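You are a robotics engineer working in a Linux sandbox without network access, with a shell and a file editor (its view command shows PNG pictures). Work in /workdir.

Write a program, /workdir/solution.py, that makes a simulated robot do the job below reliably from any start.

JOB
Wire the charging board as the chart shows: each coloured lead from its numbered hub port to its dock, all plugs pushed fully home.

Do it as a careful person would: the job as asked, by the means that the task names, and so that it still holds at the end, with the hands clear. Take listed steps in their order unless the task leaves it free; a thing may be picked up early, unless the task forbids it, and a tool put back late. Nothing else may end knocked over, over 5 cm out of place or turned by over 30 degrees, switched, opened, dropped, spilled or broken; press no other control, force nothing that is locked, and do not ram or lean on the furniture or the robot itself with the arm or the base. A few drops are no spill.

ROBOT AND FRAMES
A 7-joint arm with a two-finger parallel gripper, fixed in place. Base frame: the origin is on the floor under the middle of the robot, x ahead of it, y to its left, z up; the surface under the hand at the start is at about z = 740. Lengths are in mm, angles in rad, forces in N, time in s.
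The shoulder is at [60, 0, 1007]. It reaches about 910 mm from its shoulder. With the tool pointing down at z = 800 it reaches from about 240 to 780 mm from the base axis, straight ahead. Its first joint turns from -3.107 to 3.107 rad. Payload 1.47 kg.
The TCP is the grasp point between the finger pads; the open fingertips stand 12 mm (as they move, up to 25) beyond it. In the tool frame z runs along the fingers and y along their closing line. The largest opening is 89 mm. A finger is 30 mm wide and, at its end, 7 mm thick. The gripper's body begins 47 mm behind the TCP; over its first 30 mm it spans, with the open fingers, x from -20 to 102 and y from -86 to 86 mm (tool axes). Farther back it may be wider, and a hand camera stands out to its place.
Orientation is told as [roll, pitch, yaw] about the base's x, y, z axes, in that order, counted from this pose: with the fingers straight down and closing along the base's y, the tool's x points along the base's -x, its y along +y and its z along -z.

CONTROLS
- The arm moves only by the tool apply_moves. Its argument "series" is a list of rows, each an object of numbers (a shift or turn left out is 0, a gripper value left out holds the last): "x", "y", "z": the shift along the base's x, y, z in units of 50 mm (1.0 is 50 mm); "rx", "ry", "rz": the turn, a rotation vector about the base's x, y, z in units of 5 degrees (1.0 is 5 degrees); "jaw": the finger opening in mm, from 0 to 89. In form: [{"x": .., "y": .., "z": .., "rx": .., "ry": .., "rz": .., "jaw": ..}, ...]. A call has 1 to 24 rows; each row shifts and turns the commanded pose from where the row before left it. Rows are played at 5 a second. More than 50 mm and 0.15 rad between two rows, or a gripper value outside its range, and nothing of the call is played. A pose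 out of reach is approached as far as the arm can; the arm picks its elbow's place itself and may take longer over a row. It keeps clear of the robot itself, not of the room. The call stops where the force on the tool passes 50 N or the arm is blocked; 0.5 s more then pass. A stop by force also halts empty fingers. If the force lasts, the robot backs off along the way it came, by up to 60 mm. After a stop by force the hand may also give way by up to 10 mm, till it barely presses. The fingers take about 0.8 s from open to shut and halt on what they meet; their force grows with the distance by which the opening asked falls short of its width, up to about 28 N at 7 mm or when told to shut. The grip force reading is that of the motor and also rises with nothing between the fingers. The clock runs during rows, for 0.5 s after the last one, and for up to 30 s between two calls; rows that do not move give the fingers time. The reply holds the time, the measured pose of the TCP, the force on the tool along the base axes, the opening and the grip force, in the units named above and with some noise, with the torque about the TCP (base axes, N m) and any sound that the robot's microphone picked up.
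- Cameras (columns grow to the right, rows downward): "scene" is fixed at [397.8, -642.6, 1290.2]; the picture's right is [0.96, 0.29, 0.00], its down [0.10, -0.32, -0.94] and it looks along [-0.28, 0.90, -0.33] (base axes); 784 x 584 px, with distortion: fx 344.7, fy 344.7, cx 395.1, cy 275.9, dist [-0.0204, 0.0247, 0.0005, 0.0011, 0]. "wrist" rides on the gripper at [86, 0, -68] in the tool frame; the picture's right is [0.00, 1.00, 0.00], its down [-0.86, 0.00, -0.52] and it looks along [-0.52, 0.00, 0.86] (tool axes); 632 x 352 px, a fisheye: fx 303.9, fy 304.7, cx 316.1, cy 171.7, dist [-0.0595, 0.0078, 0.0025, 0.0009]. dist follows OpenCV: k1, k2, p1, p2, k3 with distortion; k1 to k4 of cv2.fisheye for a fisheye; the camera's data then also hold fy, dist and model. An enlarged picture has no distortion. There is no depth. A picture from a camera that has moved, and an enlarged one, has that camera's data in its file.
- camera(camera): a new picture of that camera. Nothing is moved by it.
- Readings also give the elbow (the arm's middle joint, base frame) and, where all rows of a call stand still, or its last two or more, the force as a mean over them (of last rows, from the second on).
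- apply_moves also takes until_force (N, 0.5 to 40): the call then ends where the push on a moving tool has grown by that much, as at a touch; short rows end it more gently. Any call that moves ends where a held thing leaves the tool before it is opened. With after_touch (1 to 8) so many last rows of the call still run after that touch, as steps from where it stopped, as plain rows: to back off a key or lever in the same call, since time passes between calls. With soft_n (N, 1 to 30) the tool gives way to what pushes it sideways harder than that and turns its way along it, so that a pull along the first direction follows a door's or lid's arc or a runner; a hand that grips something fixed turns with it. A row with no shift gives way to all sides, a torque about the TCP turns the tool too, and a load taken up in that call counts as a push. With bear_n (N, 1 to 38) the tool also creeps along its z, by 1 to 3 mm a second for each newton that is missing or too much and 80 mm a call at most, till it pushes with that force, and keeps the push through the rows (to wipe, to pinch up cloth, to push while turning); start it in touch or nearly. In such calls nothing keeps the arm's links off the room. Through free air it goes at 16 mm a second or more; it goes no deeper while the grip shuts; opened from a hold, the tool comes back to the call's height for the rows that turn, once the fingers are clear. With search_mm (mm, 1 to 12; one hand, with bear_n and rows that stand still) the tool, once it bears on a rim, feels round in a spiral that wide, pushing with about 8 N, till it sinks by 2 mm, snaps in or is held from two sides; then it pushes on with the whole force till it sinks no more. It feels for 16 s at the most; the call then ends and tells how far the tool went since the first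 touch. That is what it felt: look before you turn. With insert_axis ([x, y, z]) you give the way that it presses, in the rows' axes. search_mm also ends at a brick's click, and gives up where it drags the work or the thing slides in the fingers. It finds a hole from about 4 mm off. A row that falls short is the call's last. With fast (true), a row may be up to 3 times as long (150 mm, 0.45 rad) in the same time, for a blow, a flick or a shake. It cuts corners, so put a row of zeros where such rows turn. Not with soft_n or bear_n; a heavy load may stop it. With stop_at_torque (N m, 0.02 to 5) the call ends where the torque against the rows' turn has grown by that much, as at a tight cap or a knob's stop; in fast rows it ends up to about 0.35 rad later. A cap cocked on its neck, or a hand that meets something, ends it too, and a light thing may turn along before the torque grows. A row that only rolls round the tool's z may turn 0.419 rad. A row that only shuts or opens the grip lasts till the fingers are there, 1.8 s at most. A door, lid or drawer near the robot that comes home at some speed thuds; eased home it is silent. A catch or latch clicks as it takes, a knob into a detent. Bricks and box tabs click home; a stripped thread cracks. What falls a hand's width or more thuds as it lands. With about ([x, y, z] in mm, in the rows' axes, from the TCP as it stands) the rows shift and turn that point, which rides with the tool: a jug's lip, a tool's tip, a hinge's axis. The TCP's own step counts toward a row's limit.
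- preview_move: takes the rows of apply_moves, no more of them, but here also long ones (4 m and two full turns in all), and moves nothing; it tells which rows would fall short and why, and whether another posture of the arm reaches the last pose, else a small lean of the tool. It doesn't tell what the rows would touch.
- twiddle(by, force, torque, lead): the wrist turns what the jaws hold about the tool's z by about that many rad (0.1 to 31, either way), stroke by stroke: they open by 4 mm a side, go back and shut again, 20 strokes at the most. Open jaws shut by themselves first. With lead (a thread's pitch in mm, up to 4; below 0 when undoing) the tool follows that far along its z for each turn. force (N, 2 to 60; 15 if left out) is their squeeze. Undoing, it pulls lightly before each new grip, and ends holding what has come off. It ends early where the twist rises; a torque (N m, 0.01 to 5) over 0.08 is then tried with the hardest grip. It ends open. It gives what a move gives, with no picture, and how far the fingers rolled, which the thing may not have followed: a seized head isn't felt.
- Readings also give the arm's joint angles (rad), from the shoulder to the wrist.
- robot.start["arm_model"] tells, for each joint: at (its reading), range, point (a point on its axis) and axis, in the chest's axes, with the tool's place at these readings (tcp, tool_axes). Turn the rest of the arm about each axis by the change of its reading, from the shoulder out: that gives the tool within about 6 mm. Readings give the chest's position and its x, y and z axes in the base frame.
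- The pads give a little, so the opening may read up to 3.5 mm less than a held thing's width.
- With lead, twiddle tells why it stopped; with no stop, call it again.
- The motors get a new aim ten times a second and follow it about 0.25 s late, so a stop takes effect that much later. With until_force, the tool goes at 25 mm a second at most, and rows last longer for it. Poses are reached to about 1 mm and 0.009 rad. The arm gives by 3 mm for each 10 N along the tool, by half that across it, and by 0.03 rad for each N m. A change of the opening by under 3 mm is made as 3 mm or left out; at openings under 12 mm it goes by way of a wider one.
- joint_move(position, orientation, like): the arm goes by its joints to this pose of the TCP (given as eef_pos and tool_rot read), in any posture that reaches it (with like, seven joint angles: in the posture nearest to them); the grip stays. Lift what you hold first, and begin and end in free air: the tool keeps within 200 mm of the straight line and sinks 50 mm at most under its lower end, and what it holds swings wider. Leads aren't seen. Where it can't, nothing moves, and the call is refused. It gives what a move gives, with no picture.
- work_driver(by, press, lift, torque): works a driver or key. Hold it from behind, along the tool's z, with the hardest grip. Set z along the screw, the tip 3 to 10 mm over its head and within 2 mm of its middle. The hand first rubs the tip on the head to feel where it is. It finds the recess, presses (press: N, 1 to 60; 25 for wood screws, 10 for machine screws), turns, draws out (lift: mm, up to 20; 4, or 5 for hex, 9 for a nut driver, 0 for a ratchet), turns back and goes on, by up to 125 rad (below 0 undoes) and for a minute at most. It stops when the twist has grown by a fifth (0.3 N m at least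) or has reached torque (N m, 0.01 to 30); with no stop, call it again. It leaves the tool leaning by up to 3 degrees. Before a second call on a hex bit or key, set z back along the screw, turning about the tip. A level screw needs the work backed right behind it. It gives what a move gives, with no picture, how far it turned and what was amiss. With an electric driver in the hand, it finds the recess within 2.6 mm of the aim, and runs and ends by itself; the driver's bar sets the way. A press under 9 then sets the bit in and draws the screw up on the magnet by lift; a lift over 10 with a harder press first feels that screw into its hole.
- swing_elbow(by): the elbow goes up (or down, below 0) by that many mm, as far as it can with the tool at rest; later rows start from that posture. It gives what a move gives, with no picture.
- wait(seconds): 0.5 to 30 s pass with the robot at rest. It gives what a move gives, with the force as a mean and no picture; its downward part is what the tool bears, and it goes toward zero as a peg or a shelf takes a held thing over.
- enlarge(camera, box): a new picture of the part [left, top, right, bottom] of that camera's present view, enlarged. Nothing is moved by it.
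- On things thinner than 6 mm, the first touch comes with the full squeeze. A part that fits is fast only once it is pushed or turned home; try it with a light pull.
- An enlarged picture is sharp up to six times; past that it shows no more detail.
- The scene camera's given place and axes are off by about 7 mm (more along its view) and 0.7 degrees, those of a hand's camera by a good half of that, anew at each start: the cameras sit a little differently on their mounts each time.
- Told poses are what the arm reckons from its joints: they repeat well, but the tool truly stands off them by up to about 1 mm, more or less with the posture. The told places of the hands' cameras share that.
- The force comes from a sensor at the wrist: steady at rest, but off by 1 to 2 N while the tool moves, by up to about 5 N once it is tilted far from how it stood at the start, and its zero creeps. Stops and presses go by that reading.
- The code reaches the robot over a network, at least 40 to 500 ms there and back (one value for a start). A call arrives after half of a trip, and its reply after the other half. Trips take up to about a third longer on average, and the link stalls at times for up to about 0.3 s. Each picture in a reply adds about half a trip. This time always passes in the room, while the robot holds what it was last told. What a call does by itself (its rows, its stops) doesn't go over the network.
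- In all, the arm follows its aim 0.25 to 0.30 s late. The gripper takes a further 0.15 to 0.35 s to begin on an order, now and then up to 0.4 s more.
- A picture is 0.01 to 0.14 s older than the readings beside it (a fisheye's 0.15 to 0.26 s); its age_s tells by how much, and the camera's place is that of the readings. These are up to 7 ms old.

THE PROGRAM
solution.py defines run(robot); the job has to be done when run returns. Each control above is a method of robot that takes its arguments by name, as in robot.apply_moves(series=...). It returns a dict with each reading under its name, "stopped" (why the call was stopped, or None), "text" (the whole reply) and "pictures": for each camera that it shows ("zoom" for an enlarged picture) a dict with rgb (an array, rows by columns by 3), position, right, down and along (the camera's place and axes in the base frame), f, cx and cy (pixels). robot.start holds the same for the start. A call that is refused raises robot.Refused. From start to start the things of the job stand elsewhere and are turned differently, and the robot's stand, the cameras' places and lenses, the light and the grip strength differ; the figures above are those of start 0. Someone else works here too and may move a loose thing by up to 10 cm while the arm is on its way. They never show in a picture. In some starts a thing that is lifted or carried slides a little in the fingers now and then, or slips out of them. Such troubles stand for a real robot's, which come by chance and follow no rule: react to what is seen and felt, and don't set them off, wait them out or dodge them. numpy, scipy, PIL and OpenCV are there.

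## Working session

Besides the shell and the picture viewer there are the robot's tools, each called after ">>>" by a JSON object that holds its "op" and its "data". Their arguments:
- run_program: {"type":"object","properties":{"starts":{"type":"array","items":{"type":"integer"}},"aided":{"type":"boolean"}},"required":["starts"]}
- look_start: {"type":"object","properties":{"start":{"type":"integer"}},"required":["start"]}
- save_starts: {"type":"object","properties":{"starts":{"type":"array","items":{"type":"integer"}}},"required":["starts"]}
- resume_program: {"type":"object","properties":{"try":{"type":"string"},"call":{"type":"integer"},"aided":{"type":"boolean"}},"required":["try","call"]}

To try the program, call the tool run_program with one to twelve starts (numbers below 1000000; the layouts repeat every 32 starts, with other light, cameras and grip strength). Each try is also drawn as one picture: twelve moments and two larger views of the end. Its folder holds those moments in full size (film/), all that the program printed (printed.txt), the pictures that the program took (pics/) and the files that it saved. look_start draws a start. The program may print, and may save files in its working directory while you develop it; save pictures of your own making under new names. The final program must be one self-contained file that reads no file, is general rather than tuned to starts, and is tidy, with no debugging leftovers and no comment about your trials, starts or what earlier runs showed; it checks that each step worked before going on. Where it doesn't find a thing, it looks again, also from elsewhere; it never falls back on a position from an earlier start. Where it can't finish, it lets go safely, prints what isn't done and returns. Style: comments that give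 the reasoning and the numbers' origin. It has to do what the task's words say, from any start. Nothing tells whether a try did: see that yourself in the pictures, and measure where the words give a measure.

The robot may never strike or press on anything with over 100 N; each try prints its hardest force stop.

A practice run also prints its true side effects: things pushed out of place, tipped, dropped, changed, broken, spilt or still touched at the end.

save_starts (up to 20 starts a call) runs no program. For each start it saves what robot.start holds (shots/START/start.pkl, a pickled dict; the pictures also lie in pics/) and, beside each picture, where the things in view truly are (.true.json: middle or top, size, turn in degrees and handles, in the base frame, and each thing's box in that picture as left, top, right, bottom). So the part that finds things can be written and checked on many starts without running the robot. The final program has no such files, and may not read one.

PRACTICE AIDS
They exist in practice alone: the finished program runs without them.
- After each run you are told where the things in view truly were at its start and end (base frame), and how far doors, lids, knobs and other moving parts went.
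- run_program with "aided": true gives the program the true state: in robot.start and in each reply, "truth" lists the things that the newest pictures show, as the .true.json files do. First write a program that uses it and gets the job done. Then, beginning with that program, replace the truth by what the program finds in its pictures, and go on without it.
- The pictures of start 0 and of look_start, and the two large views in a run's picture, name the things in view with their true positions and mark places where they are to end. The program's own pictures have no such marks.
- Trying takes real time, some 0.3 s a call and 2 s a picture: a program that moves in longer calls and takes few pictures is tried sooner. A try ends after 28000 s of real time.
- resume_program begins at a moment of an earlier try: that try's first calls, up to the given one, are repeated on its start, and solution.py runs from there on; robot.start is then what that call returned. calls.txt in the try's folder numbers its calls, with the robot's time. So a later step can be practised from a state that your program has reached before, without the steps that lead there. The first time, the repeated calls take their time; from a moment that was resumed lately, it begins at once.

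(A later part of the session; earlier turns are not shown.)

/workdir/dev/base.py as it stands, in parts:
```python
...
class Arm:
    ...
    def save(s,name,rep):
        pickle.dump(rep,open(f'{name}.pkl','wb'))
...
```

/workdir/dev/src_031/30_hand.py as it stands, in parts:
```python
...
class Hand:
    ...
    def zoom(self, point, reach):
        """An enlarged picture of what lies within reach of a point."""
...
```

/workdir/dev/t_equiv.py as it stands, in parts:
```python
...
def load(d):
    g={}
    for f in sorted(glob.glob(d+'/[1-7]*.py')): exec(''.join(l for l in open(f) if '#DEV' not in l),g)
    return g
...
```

>>> {"op": "run_program", "data": {"starts": [1022,1023,1024,1025,1026,1027,1028,1029,1030,1031]}}

```text
start 1022: the program ran to its end; ended at 1119 s after 454 calls; force stops 0; side effects: none; picture: runs/034_start1022/film.png
truly, at the start (base frame, mm): blue lead middle [623.0, 81.0, 743.0]; blue plug middle [505.0, 142.0, 745.0], turned 50.0 degrees; blue plug middle [545.0, 187.0, 745.0], turned 50.0 degrees; orange lead middle [447.0, 468.0, 743.0]; orange plug middle [478.0, 339.0, 745.0], turned -153.0 degrees; orange plug middle [532.0, 365.0, 746.0], turned -153.0 degrees; green lead middle [316.0, 324.0, 743.0]; green plug middle [400.0, 220.0, 745.0], turned -128.0 degrees; green plug middle [438.0, 267.0, 746.0], turned -128.0 degrees; red lead middle [683.0, 206.0, 743.0]; red plug middle [571.0, 273.0, 745.0], turned 51.0 degrees; red plug middle [610.0, 319.0, 745.0], turned 51.0 degrees; face brush middle [507.0, 564.0, 853.0], turned -50.0 degrees; travel toothbrush middle [427.0, 666.0, 915.0], turned -50.0 degrees
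truly, at the end (base frame, mm): blue lead middle [386.0, 442.0, 766.0]; blue plug middle [523.0, 434.0, 780.0], turned -52.0 degrees; blue plug middle [452.0, 518.0, 780.0], turned -50.0 degrees; orange lead middle [388.0, 450.0, 757.0]; orange plug middle [549.0, 403.0, 780.0], turned -50.0 degrees; orange plug middle [370.0, 618.0, 780.0], turned -49.0 degrees; green lead middle [581.0, 208.0, 773.0]; green plug middle [574.0, 372.0, 780.0], turned 130.0 degrees; green plug middle [753.0, 158.0, 780.0], turned -51.0 degrees; red lead middle [544.0, 235.0, 759.0]; red plug middle [600.0, 342.0, 780.0], turned -51.0 degrees; red plug middle [669.0, 256.0, 780.0], turned -50.0 degrees; travel toothbrush middle [427.0, 666.0, 915.0], turned -50.0 degrees; face brush middle [507.0, 564.0, 853.0], turned -50.0 degrees
Done: all plugs are home.

start 1023: the program ran to its end; ended at 1157 s after 481 calls; force stops 0; side effects: none; picture: runs/034_start1023/film.png
truly, at the start (base frame, mm): blue lead middle [449.0, 191.0, 743.0]; blue plug middle [336.0, 261.0, 745.0], turned 45.0 degrees; blue plug middle [379.0, 303.0, 745.0], turned 45.0 degrees; orange lead middle [157.0, 655.0, 743.0]; orange plug middle [193.0, 534.0, 745.0], turned -161.0 degrees; orange plug middle [249.0, 553.0, 746.0], turned -161.0 degrees; green lead middle [121.0, 532.0, 743.0]; green plug middle [197.0, 436.0, 745.0], turned -145.0 degrees; green plug middle [246.0, 471.0, 746.0], turned -145.0 degrees; red lead middle [411.0, 307.0, 743.0]; red plug middle [296.0, 381.0, 745.0], turned 15.0 degrees; red plug middle [354.0, 395.0, 745.0], turned 15.0 degrees; travel toothbrush middle [173.0, 783.0, 915.0], turned -41.0 degrees
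truly, at the end (base frame, mm): blue lead middle [199.0, 511.0, 756.0]; blue plug middle [305.0, 569.0, 780.0], turned -42.0 degrees; blue plug middle [222.0, 641.0, 780.0], turned 139.0 degrees; orange lead middle [183.0, 578.0, 762.0]; orange plug middle [335.0, 543.0, 780.0], turned -42.0 degrees; orange plug middle [125.0, 727.0, 780.0], turned -41.0 degrees; green lead middle [412.0, 349.0, 765.0]; green plug middle [366.0, 516.0, 780.0], turned -40.0 degrees; green plug middle [577.0, 333.0, 780.0], turned -42.0 degrees; red lead middle [390.0, 360.0, 763.0]; red plug middle [396.0, 491.0, 780.0], turned -42.0 degrees; red plug middle [478.0, 417.0, 780.0], turned -41.0 degrees; water flosser middle [626.0, 389.0, 907.0], turned -41.0 degrees; lash curler middle [528.0, 474.0, 864.0], turned -41.0 degrees
Done: all plugs are home.

start 1024: the program ran to its end; ended at 1301 s after 526 calls; force stops 0; side effects: none; picture: runs/034_start1024/film.png
truly, at the start (base frame, mm): blue lead middle [528.0, 60.0, 743.0]; blue plug middle [402.0, 128.0, 745.0], turned 54.0 degrees; blue plug middle [454.0, 152.0, 745.0], turned 61.0 degrees; orange lead middle [287.0, 382.0, 743.0]; orange plug middle [340.0, 255.0, 745.0], turned -118.0 degrees; orange plug middle [368.0, 308.0, 746.0], turned -118.0 degrees; green lead middle [96.0, 504.0, 743.0]; green plug middle [193.0, 412.0, 745.0], turned -121.0 degrees; green plug middle [224.0, 464.0, 746.0], turned -121.0 degrees; red lead middle [548.0, 169.0, 744.0]; red plug middle [477.0, 269.0, 745.0], turned 18.0 degrees; red plug middle [525.0, 308.0, 745.0], turned 18.0 degrees; face brush middle [401.0, 556.0, 853.0], turned -48.0 degrees; lash curler middle [630.0, 306.0, 864.0],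 turned -48.0 degrees; travel toothbrush middle [316.0, 655.0, 915.0], turned -48.0 degrees; water flosser middle [717.0, 209.0, 907.0], turned -48.0 degrees
truly, at the end (base frame, mm): blue lead middle [305.0, 388.0, 755.0]; blue plug middle [421.0, 427.0, 780.0], turned -49.0 degrees; blue plug middle [346.0, 508.0, 782.0], turned 132.0 degrees; orange lead middle [289.0, 470.0, 759.0]; orange plug middle [448.0, 397.0, 780.0], turned -48.0 degrees; orange plug middle [261.0, 606.0, 780.0], turned -48.0 degrees; green lead middle [520.0, 191.0, 771.0]; green plug middle [475.0, 367.0, 780.0], turned -47.0 degrees; green plug middle [662.0, 159.0, 779.0], turned -45.0 degrees; red lead middle [441.0, 218.0, 770.0]; red plug middle [501.0, 338.0, 780.0], turned -48.0 degrees; red plug middle [574.0, 255.0, 780.0], turned 132.0 degrees; travel toothbrush middle [316.0, 655.0, 915.0], turned -48.0 degrees; face brush middle [401.0, 556.0, 853.0], turned -48.0 degrees
Done: all plugs are home.

start 1025: the program ran to its end; ended at 1125 s after 525 calls; force stops 0; side effects: none; picture: runs/034_start1025/film.png
truly, at the start (base frame, mm): blue lead middle [367.0, 244.0, 743.0]; blue plug middle [241.0, 289.0, 745.0], turned 58.0 degrees; blue plug middle [274.0, 339.0, 745.0], turned 58.0 degrees; orange lead middle [188.0, 660.0, 743.0]; orange plug middle [219.0, 544.0, 745.0], turned -170.0 degrees; orange plug middle [278.0, 554.0, 746.0], turned -170.0 degrees; green lead middle [42.0, 628.0, 743.0]; green plug middle [110.0, 513.0, 745.0], turned -136.0 degrees; green plug middle [154.0, 554.0, 746.0], turned -136.0 degrees; red lead middle [456.0, 368.0, 743.0]; red plug middle [355.0, 421.0, 745.0], turned 75.0 degrees; red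 plug middle [371.0, 479.0, 745.0], turned 74.0 degrees; face brush middle [334.0, 632.0, 853.0], turned -49.0 degrees; lash curler middle [561.0, 379.0, 864.0], turned -49.0 degrees; travel toothbrush middle [251.0, 732.0, 915.0], turned -49.0 degrees; water flosser middle [647.0, 282.0, 907.0], turned -49.0 degrees
truly, at the end (base frame, mm): blue lead middle [237.0, 466.0, 756.0]; blue plug middle [353.0, 502.0, 780.0], turned -49.0 degrees; blue plug middle [280.0, 584.0, 780.0], turned 132.0 degrees; orange lead middle [232.0, 511.0, 771.0]; orange plug middle [380.0, 472.0, 780.0], turned -49.0 degrees; orange plug middle [195.0, 682.0, 780.0], turned -54.0 degrees; green lead middle [454.0, 283.0, 767.0]; green plug middle [406.0, 442.0, 780.0], turned -47.0 degrees; green plug middle [592.0, 232.0, 780.0], turned 131.0 degrees; red lead middle [366.0, 329.0, 760.0]; red plug middle [433.0, 412.0, 780.0], turned -49.0 degrees; red plug middle [504.0, 329.0, 780.0], turned -49.0 degrees; water flosser middle [647.0, 282.0, 907.0], turned -49.0 degrees; lash curler middle [561.0, 379.0, 864.0], turned -49.0 degrees
the socket for the orange plug for the toothbrush is not to be seen
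Done: all plugs are home.

start 1026: the program ran to its end; ended at 1276 s after 563 calls; force stops 0; side effects: none; picture: runs/034_start1026/film.png
truly, at the start (base frame, mm): blue lead middle [330.0, 220.0, 743.0]; blue plug middle [220.0, 295.0, 745.0], turned 43.0 degrees; blue plug middle [265.0, 335.0, 745.0], turned 43.0 degrees; orange lead middle [155.0, 487.0, 744.0]; orange plug middle [271.0, 418.0, 745.0], turned -106.0 degrees; orange plug middle [287.0, 477.0, 746.0], turned -110.0 degrees; green lead middle [148.0, 488.0, 744.0]; green plug middle [152.0, 353.0, 745.0], turned -164.0 degrees; green plug middle [209.0, 370.0, 746.0], turned -164.0 degrees; red lead middle [441.0, 249.0, 743.0]; red plug middle [353.0, 349.0, 745.0], turned 28.0 degrees; red plug middle [407.0, 377.0, 745.0], turned 28.0 degrees; face brush middle [313.0, 617.0, 853.0], turned -48.0 degrees; travel toothbrush middle [229.0, 717.0, 915.0], turned -48.0 degrees
truly, at the end (base frame, mm): blue lead middle [199.0, 481.0, 761.0]; blue plug middle [333.0, 488.0, 780.0], turned -49.0 degrees; blue plug middle [259.0, 569.0, 780.0], turned -48.0 degrees; orange lead middle [186.0, 493.0, 758.0]; orange plug middle [360.0, 458.0, 780.0], turned -49.0 degrees; orange plug middle [174.0, 667.0, 780.0], turned -47.0 degrees; green lead middle [411.0, 262.0, 769.0]; green plug middle [387.0, 428.0, 780.0], turned -48.0 degrees; green plug middle [574.0, 220.0, 780.0], turned -49.0 degrees; red lead middle [366.0, 286.0, 760.0]; red plug middle [414.0, 398.0, 780.0], turned -48.0 degrees; red plug middle [486.0, 316.0, 780.0], turned -48.0 degrees; water flosser middle [629.0, 269.0, 907.0], turned -48.0 degrees; lash curler middle [543.0, 366.0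, 864.0], turned -48.0 degrees
the fingers met something 8 mm above the table
Done: all plugs are home.

start 1027: the program ran to its end; ended at 1138 s after 519 calls; force stops 0; side effects: none; picture: runs/034_start1027/film.png
truly, at the start (base frame, mm): blue lead middle [460.0, 178.0, 743.0]; blue plug middle [338.0, 231.0, 745.0], turned 54.0 degrees; blue plug middle [375.0, 278.0, 745.0], turned 54.0 degrees; orange lead middle [218.0, 477.0, 743.0]; orange plug middle [273.0, 356.0, 745.0], turned -142.0 degrees; orange plug middle [321.0, 392.0, 746.0], turned -142.0 degrees; green lead middle [73.0, 616.0, 743.0]; green plug middle [120.0, 491.0, 745.0], turned -146.0 degrees; green plug middle [170.0, 524.0, 746.0], turned -146.0 degrees; red lead middle [558.0, 266.0, 743.0]; red plug middle [465.0, 323.0, 745.0], turned 74.0 degrees; red plug middle [448.0, 351.0, 745.0], turned 85.0 degrees
truly, at the end (base frame, mm): blue lead middle [237.0, 479.0, 758.0]; blue plug middle [350.0, 525.0, 780.0], turned -49.0 degrees; blue plug middle [276.0, 606.0, 780.0], turned -47.0 degrees; orange lead middle [210.0, 534.0, 760.0]; orange plug middle [377.0, 496.0, 780.0], turned -48.0 degrees; orange plug middle [189.0, 703.0, 780.0], turned 134.0 degrees; green lead middle [456.0, 307.0, 768.0]; green plug middle [404.0, 466.0, 780.0], turned -47.0 degrees; green plug middle [592.0, 259.0, 780.0], turned 132.0 degrees; red lead middle [365.0, 351.0, 760.0]; red plug middle [431.0, 436.0, 780.0], turned -47.0 degrees; red plug middle [504.0, 354.0, 779.0], turned -48.0 degrees; water flosser middle [647.0, 309.0, 907.0], turned -48.0 degrees; lash curler middle [560.0, 405.0, 864.0], turned -48.0 degrees
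the fingers met something 4 mm above the table
Done: all plugs are home.

start 1028: the program ran to its end; ended at 1440 s after 638 calls; force stops 0; side effects: none; picture: runs/034_start1028/film.png
truly, at the start (base frame, mm): blue lead middle [472.0, 214.0, 743.0]; blue plug middle [369.0, 298.0, 745.0], turned 38.0 degrees; blue plug middle [417.0, 334.0, 745.0], turned 38.0 degrees; orange lead middle [310.0, 588.0, 743.0]; orange plug middle [377.0, 482.0, 745.0], turned -147.0 degrees; orange plug middle [427.0, 514.0, 746.0], turned -147.0 degrees; green lead middle [145.0, 479.0, 743.0]; green plug middle [230.0, 375.0, 745.0], turned -128.0 degrees; green plug middle [267.0, 422.0, 746.0], turned -128.0 degrees; red lead middle [607.0, 197.0, 743.0]; red plug middle [512.0, 290.0, 745.0], turned 33.0 degrees; red plug middle [562.0, 321.0, 745.0], turned 33.0 degrees; travel toothbrush middle [320.0, 701.0, 915.0], turned -41.0 degrees; face brush middle [415.0, 613.0, 853.0], turned -41.0 degrees
truly, at the end (base frame, mm): blue lead middle [333.0, 443.0, 758.0]; blue plug middle [451.0, 487.0, 780.0], turned -42.0 degrees; blue plug middle [368.0, 558.0, 780.0], turned 139.0 degrees; orange lead middle [329.0, 495.0, 761.0]; orange plug middle [482.0, 461.0, 780.0], turned -42.0 degrees; orange plug middle [271.0, 645.0, 780.0], turned -41.0 degrees; green lead middle [570.0, 281.0, 767.0]; green plug middle [512.0, 434.0, 780.0], turned -40.0 degrees; green plug middle [723.0, 251.0, 780.0], turned 139.0 degrees; red lead middle [534.0, 286.0, 763.0]; red plug middle [542.0, 408.0, 780.0], turned -41.0 degrees; red plug middle [624.0, 335.0, 780.0], turned -41.0 degrees; travel toothbrush middle [320.0, 701.0, 915.0], turned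 -41.0 degrees; face brush middle [415.0, 613.0, 853.0], turned -41.0 degrees
Done: all plugs are home.

start 1029: the program ran to its end; ended at 2036 s after 956 calls; force stops 0; side effects: none; picture: runs/034_start1029/film.png
truly, at the start (base frame, mm): blue lead middle [372.0, 123.0, 743.0]; blue plug middle [294.0, 231.0, 745.0], turned 23.0 degrees; blue plug middle [350.0, 253.0, 745.0], turned 23.0 degrees; orange lead middle [110.0, 496.0, 744.0]; orange plug middle [212.0, 423.0, 745.0], turned -114.0 degrees; orange plug middle [246.0, 465.0, 746.0], turned -114.0 degrees; green lead middle [84.0, 422.0, 744.0]; green plug middle [169.0, 314.0, 745.0], turned -131.0 degrees; green plug middle [200.0, 365.0, 746.0], turned -130.0 degrees; red lead middle [433.0, 314.0, 743.0]; red plug middle [316.0, 371.0, 745.0], turned 56.0 degrees; red plug middle [350.0, 420.0, 745.0], turned 56.0 degrees; water flosser middle [583.0, 327.0, 907.0], turned -43.0 degrees; lash curler middle [488.0, 416.0, 864.0], turned -43.0 degrees
truly, at the end (base frame, mm): blue lead middle [142.0, 503.0, 758.0]; blue plug middle [269.0, 518.0, 780.0], turned -44.0 degrees; blue plug middle [188.0, 592.0, 780.0], turned 137.0 degrees; orange lead middle [122.0, 507.0, 759.0]; orange plug middle [298.0, 491.0, 780.0], turned -43.0 degrees; orange plug middle [94.0, 682.0, 780.0], turned -42.0 degrees; green lead middle [386.0, 304.0, 763.0]; green plug middle [327.0, 464.0, 780.0], turned -44.0 degrees; green plug middle [533.0, 273.0, 780.0], turned -42.0 degrees; red lead middle [310.0, 337.0, 774.0]; red plug middle [357.0, 436.0, 781.0], turned 137.0 degrees; red plug middle [436.0, 361.0, 780.0], turned -44.0 degrees; travel toothbrush middle [144.0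, 736.0, 915.0], turned -43.0 degrees; face brush middle [237.0, 645.0, 853.0], turned -43.0 degrees
the move with the lead is held up
the red plug for the lash curler is no longer seen to be home
the red plug for the lash curler is not seen to sit right in the fingers
the move with the lead is held up
the red plug for the lash curler is no longer seen to be home
Done: all plugs are home.

start 1030: the program ran to its end; ended at 1223 s after 485 calls; force stops 0; side effects: none; picture: runs/034_start1030/film.png
truly, at the start (base frame, mm): blue lead middle [440.0, 139.0, 743.0]; blue plug middle [351.0, 238.0, 745.0], turned 29.0 degrees; blue plug middle [404.0, 266.0, 745.0], turned 29.0 degrees; orange lead middle [272.0, 460.0, 743.0]; orange plug middle [386.0, 391.0, 745.0], turned -108.0 degrees; orange plug middle [405.0, 446.0, 746.0], turned -109.0 degrees; green lead middle [179.0, 466.0, 743.0]; green plug middle [231.0, 342.0, 745.0], turned -145.0 degrees; green plug middle [279.0, 378.0, 746.0], turned -146.0 degrees; red lead middle [618.0, 109.0, 743.0]; red plug middle [546.0, 221.0, 745.0], turned 20.0 degrees; red plug middle [603.0, 240.0, 745.0], turned 20.0 degrees; face brush middle [459.0, 538.0, 853.0], turned -50.0 degrees; travel toothbrush middle [378.0, 640.0, 915.0], turned -50.0 degrees
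truly, at the end (base frame, mm): blue lead middle [345.0, 443.0, 758.0]; blue plug middle [475.0, 408.0, 780.0], turned -51.0 degrees; blue plug middle [404.0, 491.0, 780.0], turned -50.0 degrees; orange lead middle [357.0, 439.0, 759.0]; orange plug middle [501.0, 378.0, 780.0], turned -51.0 degrees; orange plug middle [321.0, 592.0, 780.0], turned -50.0 degrees; green lead middle [570.0, 184.0, 768.0]; green plug middle [527.0, 347.0, 780.0], turned -49.0 degrees; green plug middle [708.0, 133.0, 780.0], turned 130.0 degrees; red lead middle [508.0, 199.0, 759.0]; red plug middle [553.0, 316.0, 780.0], turned -50.0 degrees; red plug middle [623.0, 231.0, 780.0], turned -50.0 degrees; water flosser middle [765.0, 181.0, 907.0], turned -50.0 degrees; lash curler middle [681.0, 280.0, 864.0], turned -50.0 degrees
Done: all plugs are home.

start 1031: the program ran to its end; ended at 1119 s after 523 calls; force stops 0; side effects: none; picture: runs/034_start1031/film.png
truly, at the start (base frame, mm): blue lead middle [385.0, 264.0, 743.0]; blue plug middle [265.0, 322.0, 745.0], turned 51.0 degrees; blue plug middle [304.0, 368.0, 745.0], turned 51.0 degrees; orange lead middle [230.0, 515.0, 743.0]; orange plug middle [318.0, 415.0, 745.0], turned -125.0 degrees; orange plug middle [353.0, 464.0, 746.0], turned -125.0 degrees; green lead middle [82.0, 509.0, 743.0]; green plug middle [181.0, 419.0, 745.0], turned -119.0 degrees; green plug middle [211.0, 471.0, 746.0], turned -119.0 degrees; red lead middle [516.0, 284.0, 743.0]; red plug middle [414.0, 339.0, 745.0], turned 73.0 degrees; red plug middle [433.0, 396.0, 745.0], turned 72.0 degrees; face brush middle [357.0, 594.0, 853.0], turned -49.0 degrees; lash curler middle [583.0, 340.0, 864.0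], turned -49.0 degrees; travel toothbrush middle [274.0, 694.0, 915.0], turned -49.0 degrees; water flosser middle [668.0, 242.0, 907.0], turned -49.0 degrees
truly, at the end (base frame, mm): blue lead middle [244.0, 442.0, 759.0]; blue plug middle [375.0, 464.0, 780.0], turned -49.0 degrees; blue plug middle [302.0, 546.0, 780.0], turned -49.0 degrees; orange lead middle [258.0, 497.0, 764.0]; orange plug middle [402.0, 434.0, 780.0], turned -49.0 degrees; orange plug middle [218.0, 645.0, 780.0], turned -48.0 degrees; green lead middle [477.0, 244.0, 768.0]; green plug middle [428.0, 404.0, 780.0], turned -48.0 degrees; green plug middle [612.0, 193.0, 780.0], turned 131.0 degrees; red lead middle [387.0, 291.0, 760.0]; red plug middle [455.0, 374.0, 780.0], turned -49.0 degrees; red plug middle [526.0, 290.0, 780.0], turned -49.0 degrees; water flosser middle [668.0, 242.0, 907.0], turned -49.0 degrees; lash curler middle [583.0, 340.0, 864.0], turned -49.0 degrees
Done: all plugs are home.
```

```bash
cd /workdir; ls runs/034_start1024 runs/034_start1024/film; ls runs/034_start1024/pics | tail -12; head -5 runs/034_start1024/calls.txt; grep -c . runs/034_start1024/calls.txt; grep -il "pop" runs/03[234]_*/*.txt; grep -i -E "heard|pop|snap" runs/034_start1029/calls.txt | head
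```

```text
runs/034_start1024:
calls.txt
film
film.png
pics
printed.txt
solution.py

runs/034_start1024/film:
00_0s.png
01_46s.png
02_96s.png
03_154s.png
04_228s.png
05_325s.png
06_407s.png
07_562s.png
08_789s.png
09_975s.png
10_1147s.png
11_1301s.png
528_zoom.json
528_zoom.png
531_zoom.json
531_zoom.png
546_zoom.json
546_zoom.png
577_zoom.json
577_zoom.png
579_zoom.json
579_zoom.png
581_zoom.json
581_zoom.png
1 8.0 s apply_moves
2 9.8 s apply_moves
3 10.1 s camera
4 18.8 s apply_moves
5 20.8 s apply_moves
526
```

View /workdir/runs/034_start1024/film.png

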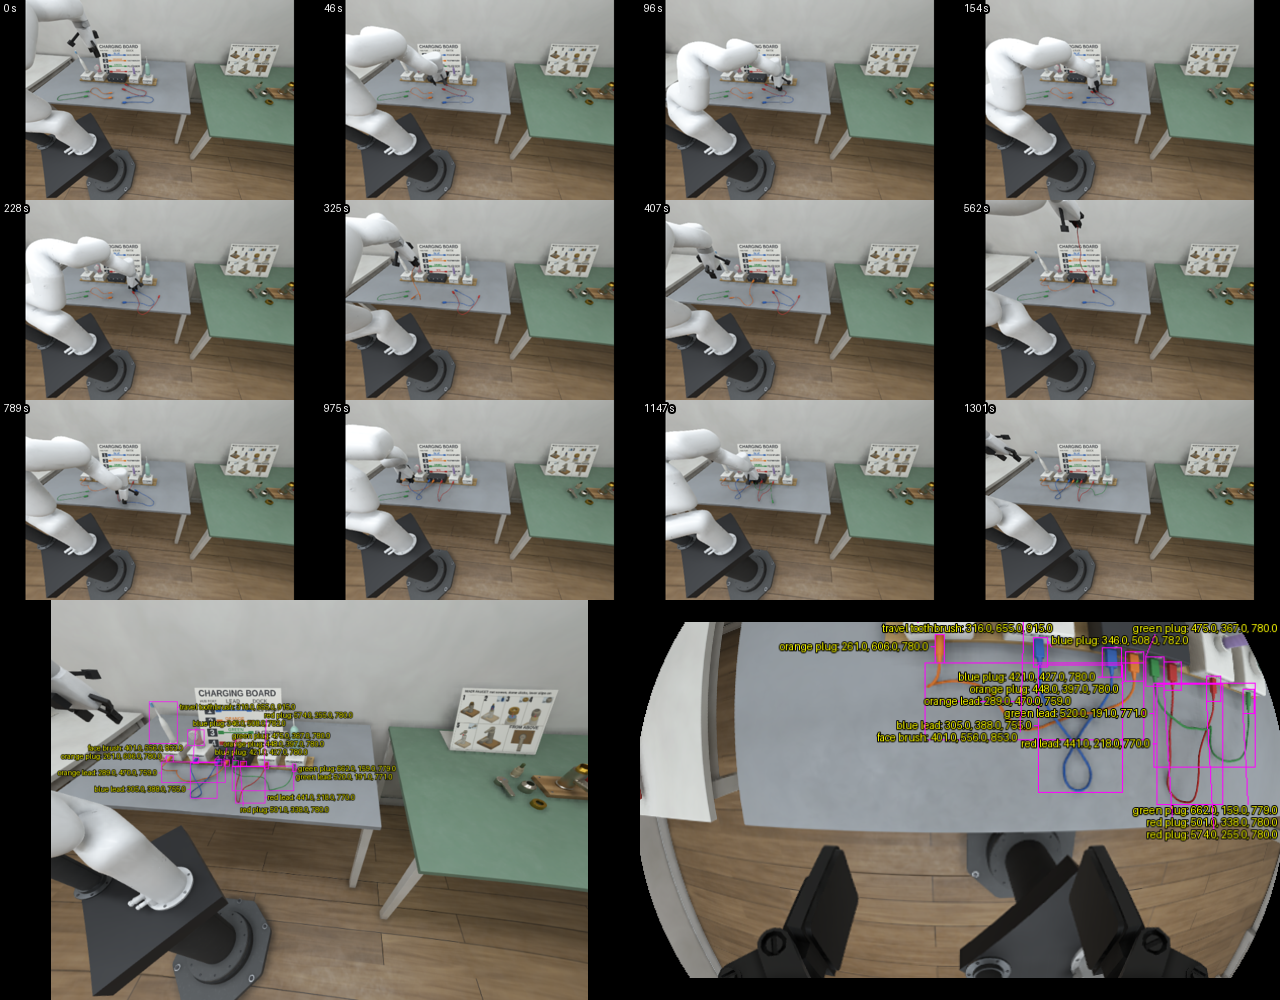

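View /workdir/runs/034_start1029/film.png

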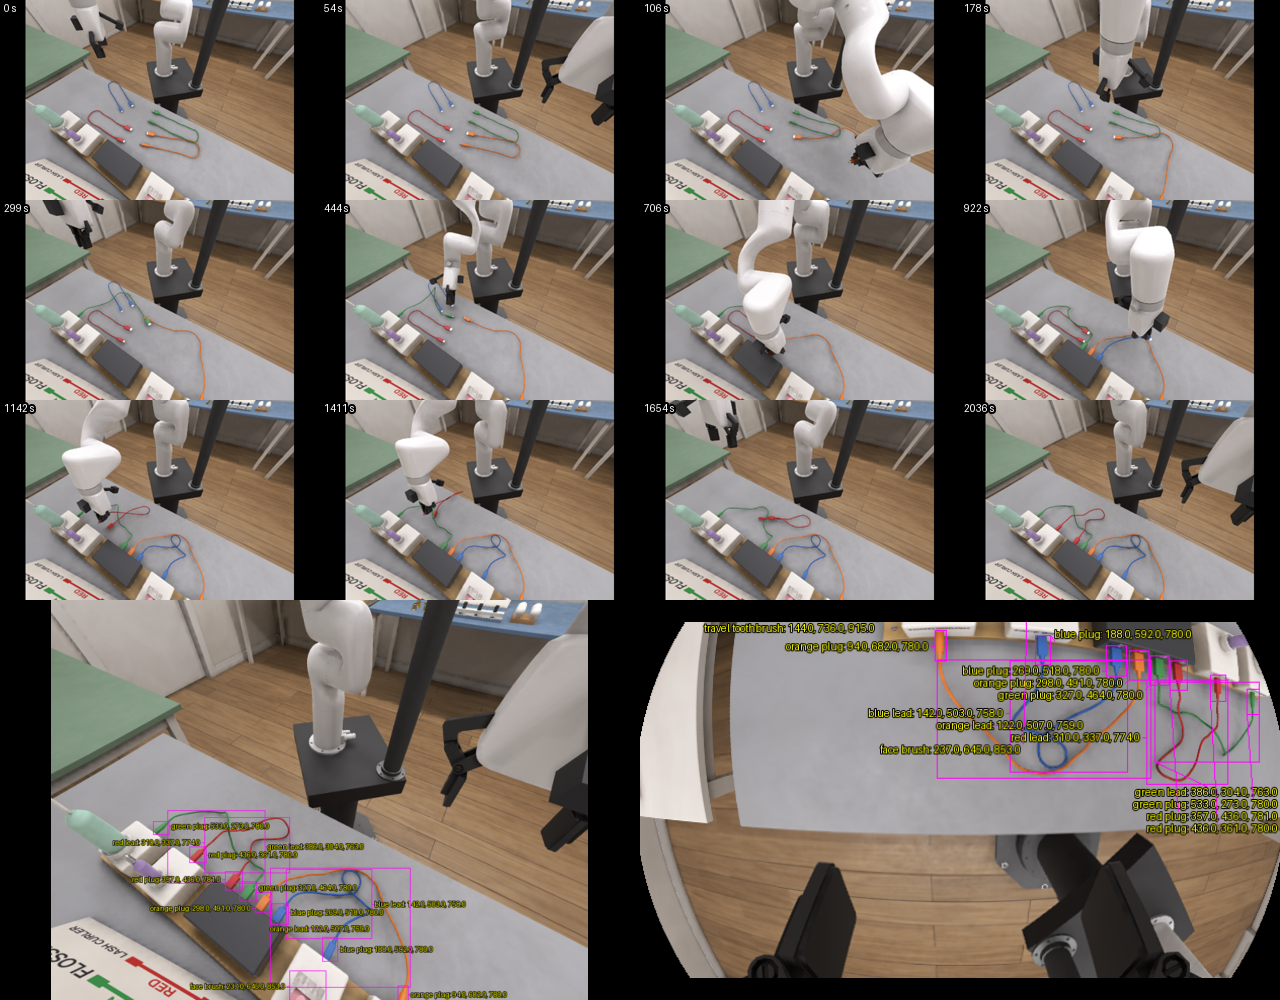

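```bash
cd /workdir; python3 - <<'E'
import glob,json,numpy as np
from PIL import Image, ImageDraw
def sheet(run,fs,out,w=400,cols=4):
    ims=[]
    for f in fs:
        im=Image.open(f).convert('RGB'); im.thumbnail((w,w*3//4)); ImageDraw.Draw(im).text((3,3),f.split('/')[-1],fill=(255,255,0)); ims.append(im)
    S=Image.new('RGB',(w*cols,w*3//4*((len(ims)+cols-1)//cols)))
    for i,im in enumerate(ims): S.paste(im,(i%cols*w,i//cols*w*3//4))
    S.save(out,quality=88)
for run in ('034_start1024','034_start1029'):
    fs=sorted(glob.glob(f'runs/{run}/pics/*zoom.png'),key=lambda f:int(f.split('/')[-1].split('_')[0]))
    print(run,' '.join(f"{f.split('/')[-1].split('_')[0]}:{json.load(open(f[:-3]+'json'))['position'][2]:.0f}" for f in fs))
E
```

```text
034_start1024 008:848 010:889 013:849 015:904 018:849 020:889 026:889 031:1196 032:1196 038:1171 041:1171 043:1171 047:903 066:1171 068:1170 071:1172 075:903 092:1172 094:1170 097:1171 101:904 119:1171 121:1170 123:1172 127:892 151:859 183:1171 185:1171 187:1171 191:892 207:857 238:1171 241:1171 243:1171 246:893 269:859 300:1170 302:1171 305:1171 308:892 323:857 351:1171 353:1170 355:1171 358:892 380:856 410:1171 412:1170 414:1171 418:891 433:859 435:837 465:1172 467:1170 469:1171 472:893 494:857 524:1171 526:1171 528:1171 531:892 546:844 577:1171 579:1170 581:1171
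034_start1029 008:848 010:890 013:848 015:905 018:848 020:889 026:890 031:1197 032:1197 038:1171 040:1171 043:1170 047:892 066:858 103:1171 105:1171 107:1170 111:892 136:858 170:1172 172:1170 174:1171 178:903 193:1171 195:1171 197:1170 201:892 218:1171 220:1170 222:1171 226:893 243:1172 245:1171 247:1171 251:891 268:1171 270:1170 272:1171 276:892 291:857 325:1171 328:1170 330:1172 333:893 348:859 378:1171 380:1171 382:1171 385:892 409:858 438:1171 440:1171 442:1172 445:893 460:858 479:857 507:1171 509:1171 511:1170 514:902 529:1170 531:1171 533:1171 536:894 558:858 585:1171 587:1171 589:1171 592:904 610:1166 612:1165 614:1166 618:1166 620:1165 622:1165 625:904 640:1171 642:1171 644:1171 647:893 662:849 672:1170 674:1170 676:1171 679:893 694:850 696:846 723:1172 725:1171 727:1171 730:903 745:1171 747:1171 749:1171 752:904 769:1166 771:1166 773:1165 777:1166 779:1166 782:1166 785:902 799:1170 801:1170 803:1171 806:903 821:1171 823:1171 825:1171 828:904 842:1171 844:1170 846:1171 849:892 864:849 891:1171 893:1171 895:1170 898:892 915:1171 917:1171 919:1171 922:892 939:1171 941:1171 943:1171 946:893 962:1171 964:1170 967:1172 970:892 984:847 1015:1171 1017:1172 1019:1170
```

```bash
cd /workdir; cat > dev/pick.py <<'E'
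import sys,glob
from PIL import Image, ImageDraw
run,out,cols,w=sys.argv[1],sys.argv[2],int(sys.argv[3]),int(sys.argv[4]); h=w*3//4
ims=[]
for n in sys.argv[5:]:
    im=Image.open(f'runs/{run}/pics/{int(n):03d}_zoom.png').convert('RGB'); s=min(w/im.width,h/im.height); im=im.resize((int(im.width*s),int(im.height*s)),Image.LANCZOS); ImageDraw.Draw(im).text((3,3),n,fill=(255,0,255)); ims.append(im)
S=Image.new('RGB',(w*cols,h*((len(ims)+cols-1)//cols)))
for i,im in enumerate(ims): S.paste(im,(i%cols*w,i//cols*h))
S.save(out,quality=88)
E
python3 dev/pick.py 034_start1024 dev/v.jpg 3 480 418 433 435 465 526 581
python3 dev/pick.py 034_start1029 dev/v2.jpg 4 400 507 529 585 610 640 672 723 745 769 799 842 939
```

```text
(no output)
```

View /workdir/dev/v.jpg

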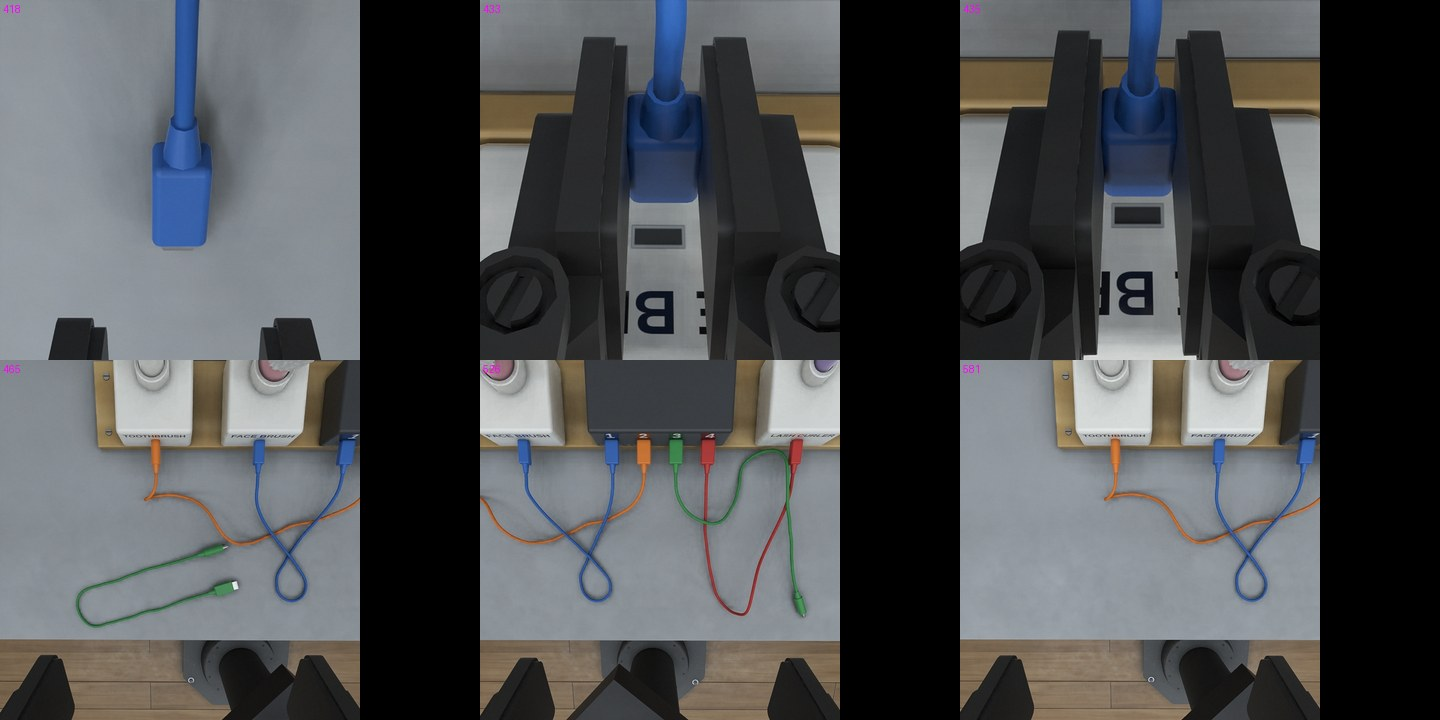

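View /workdir/dev/v2.jpg

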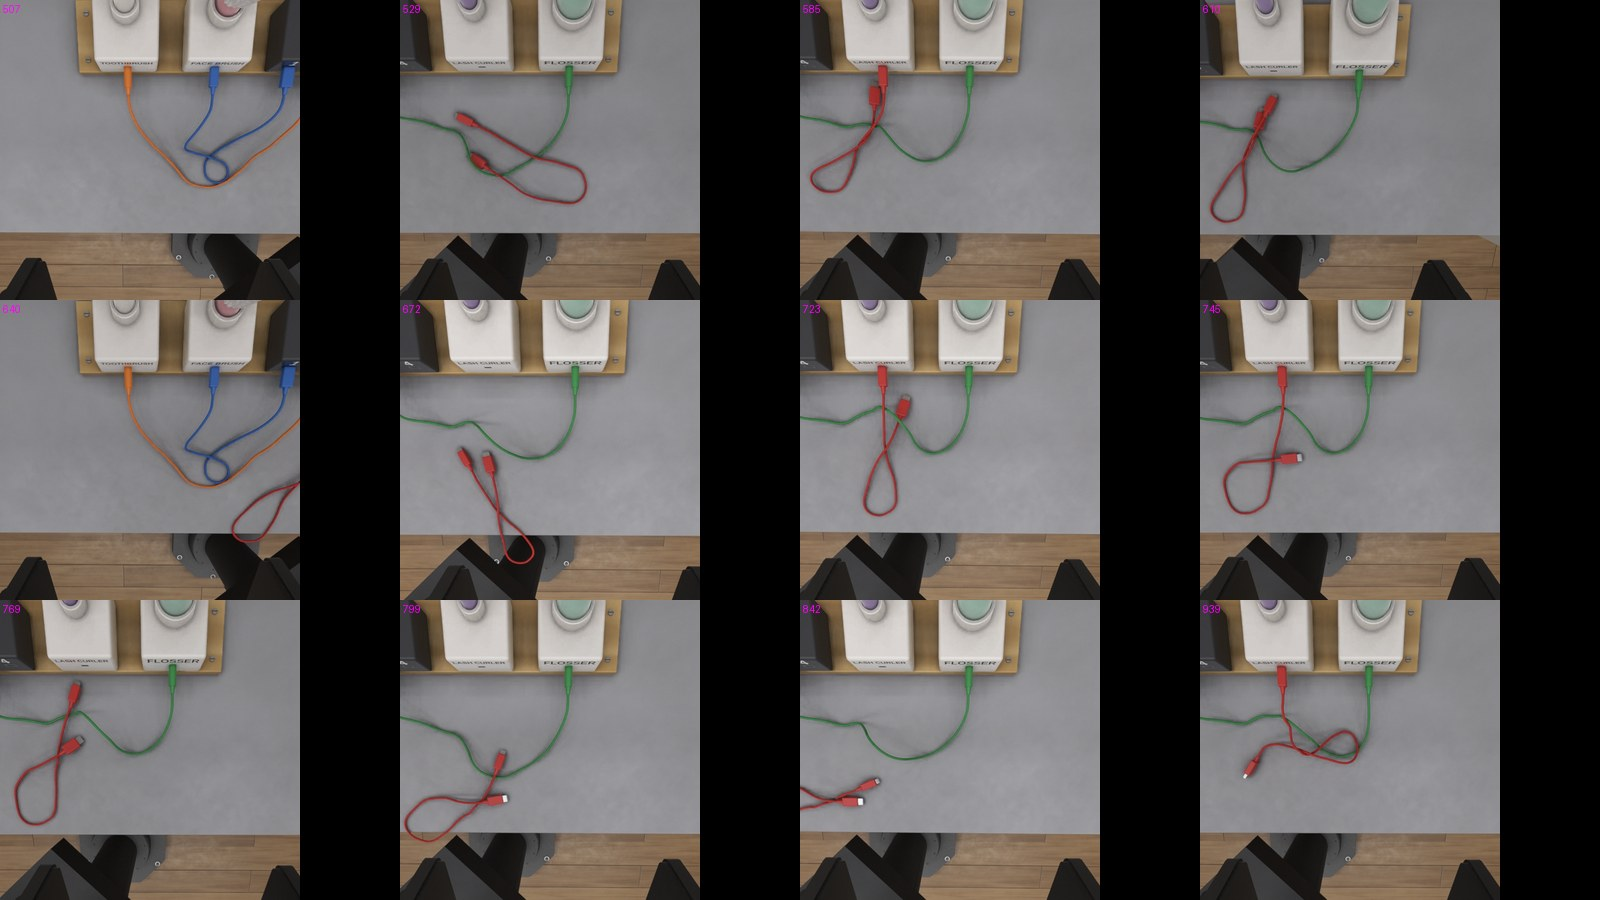

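```bash
cd /workdir; python3 dev/pick.py 034_start1029 dev/v.jpg 3 520 585 587 592 745 747 752; cat dev/sv.py; cat runs/034_start1029/pics/592_zoom.json; sed -n 520,560p runs/034_start1029/calls.txt | tr '\n' ';'
```

```text
import sys,glob,pickle,os,re
for f in sorted(glob.glob('dev/src/[1-7]*.py')): exec(''.join(l for l in open(f) if '#DEV' not in l))
np.set_printoptions(precision=1,suppress=True,linewidth=200)
WIR=[(1,"blue", "face brush"),(2,"orange", "toothbrush"),(3,"green", "flosser"),(4,"red", "lash curler")]
def loadv(f):
    d=pickle.load(open(f,'rb')); v=View(d['pictures']['x'],white=d['white']); v.centre=d['centre']; v.axes=d['axes']; v.tool=d['tool']; v.pos=d['pos']; v.white=d['white']; v.hand=d['hand']; return v,Board(*d['board'])
def ends_of(D,k):
    ends=Job(None,None,WIR).ends
    for e,h in zip(ends,pickle.load(open(f'{D}/{k:02d}home.pk','rb'))): e.home=h
    return ends
def survey_of(D,k):
    V=[loadv(f'{D}/{k:02d}v{i}.pkl') for i in range(3)]; return Planner([v for v,_ in V],V[0][1],ends_of(D,k),[],np.random.default_rng(0))
def ortho(D,k,step=1.6):
    V=[loadv(f'{D}/{k:02d}v{i}.pkl') for i in range(3)]; b=V[0][1]; us=span(-500,500,step); ns=span(-330,30,step)[::-1]
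    G=grid(b.point(0,0,744),b.u,us,b.n,ns); near=np.argmin([abs(us-u) for u in Survey.STATIONS],0)
    im=np.choose(near[None,:,None],[v.sample(G,cv2.GaussianBlur(v.rgb,(0,0),step*.5)) for v,_ in V])[:,:,::-1].copy()
    px=lambda u,n:(int((u+500)/step),int((30-n)/step))
    blk=[t for t in open(D+'/log.txt').read().split('--- ')[1:] if t.startswith(f'{k} ')]
    if blk:
        m=re.search(r'pull \[(.*?)\] (\S+) (\S+) \[(.*?)\]',blk[0])
        if m:
            a,c=[list(map(float,m.group(i).split())) for i in(1,4)]; cv2.arrowedLine(im,px(*a[:2]),px(*c[:2]),(255,255,255),1,cv2.LINE_AA,tipLength=.1)
        m=re.search(r'landing \[(.*?)\]',blk[0])
        if m: cv2.circle(im,px(*map(float,m.group(1).split()[:2])),5,(255,255,255),1,cv2.LINE_AA)
        m=re.search(r'connect (.*)',blk[0]) or re.search(r'next: (.*?);',blk[0]); cv2.putText(im,m.group(1).replace(' plug for','')+(' TROUBLE' if 'TROUBLE' in blk[0] else ''),(80,im.shape[0]-6),0,.45,(255,255,255),1,cv2.LINE_AA)
    cv2.putText(im,f'{D.split("start")[1][-4:]}:{k}',(3,im.shape[0]-6),0,.45,(0,255,255),1,cv2.LINE_AA); return im
if __name__=='__main__':
    ims=[]; step=float(os.environ.get('STEP',1.6)); C=int(os.environ.get('C',3))
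    for a in sys.argv[1:]:
        D,_,ks=a.partition(':'); D=D if '/' in D else sorted(glob.glob(f'runs/*_start{D}'))[-1]
        allk=sorted(int(os.path.basename(f)[:2]) for f in glob.glob(D+'/*home.pk'))
        ks=allk if not ks else [k for p in ks.split(',') for k in (range(int(p.split('-')[0]),int(p.split('-')[-1])+1)) if k in allk]
        ims+=[ortho(D,k,step) for k in ks]
    while len(ims)%C: ims.append(ims[0]*0)
    cv2.imwrite('dev/v.jpg',np.vstack([np.hstack(ims[i:i+C]) for i in range(0,len(ims),C)]))
{"position": [427.7, 339.0, 903.8], "right": [0.1791, -0.9838, 0.0028], "down": [-0.8432, -0.152, 0.5157], "along": [-0.5069, -0.0947, -0.8568], "f": 1319.6, "cx": 282.2, "cy": 390.7, "age_s": 0.197}520 1166.6 s apply_moves;521 1167.7 s apply_moves;522 1168.8 s apply_moves;523 1170.0 s apply_moves;524 1171.4 s apply_moves;525 1172.7 s apply_moves;526 1174.6 s apply_moves;527 1175.9 s apply_moves;528 1177.4 s apply_moves;529 1179.2 s apply_moves;530 1184.0 s joint_move;531 1185.7 s apply_moves;532 1185.9 s enlarge;533 1188.9 s apply_moves;534 1189.1 s enlarge;535 1192.1 s apply_moves;536 1192.3 s enlarge;537 1197.4 s joint_move;538 1200.1 s apply_moves;539 1200.3 s enlarge;540 1201.3 s apply_moves;541 1204.0 s apply_moves;542 1205.9 s apply_moves;543 1207.0 s apply_moves;544 1209.1 s apply_moves;545 1211.5 s apply_moves;546 1213.0 s apply_moves;547 1214.2 s apply_moves;548 1216.2 s apply_moves;549 1218.2 s apply_moves;550 1221.6 s apply_moves;551 1223.5 s apply_moves;552 1225.4 s apply_moves;553 1227.5 s apply_moves;554 1229.4 s joint_move;555 1231.0 s apply_moves;556 1231.2 s enlarge;557 1234.2 s apply_moves;558 1234.4 s enlarge;559 1237.4 s apply_moves;560 1237.6 s enlarge;
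```

View /workdir/dev/v.jpg

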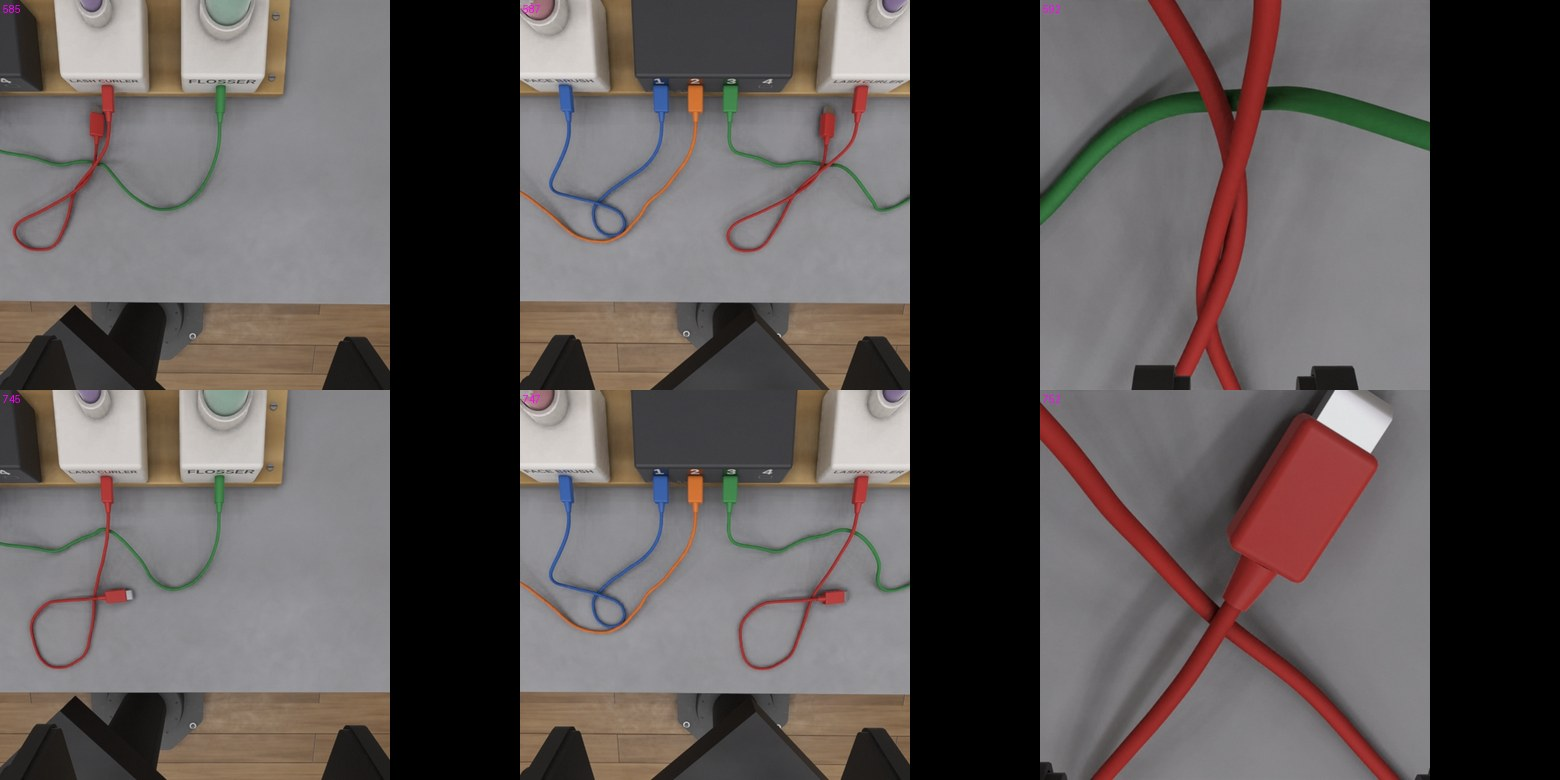

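>>> {"op": "save_starts", "data": {"starts": [1029]}}

```text
shots/1029: start.pkl, pics/000_scene.true.json, pics/000_wrist.true.json
```

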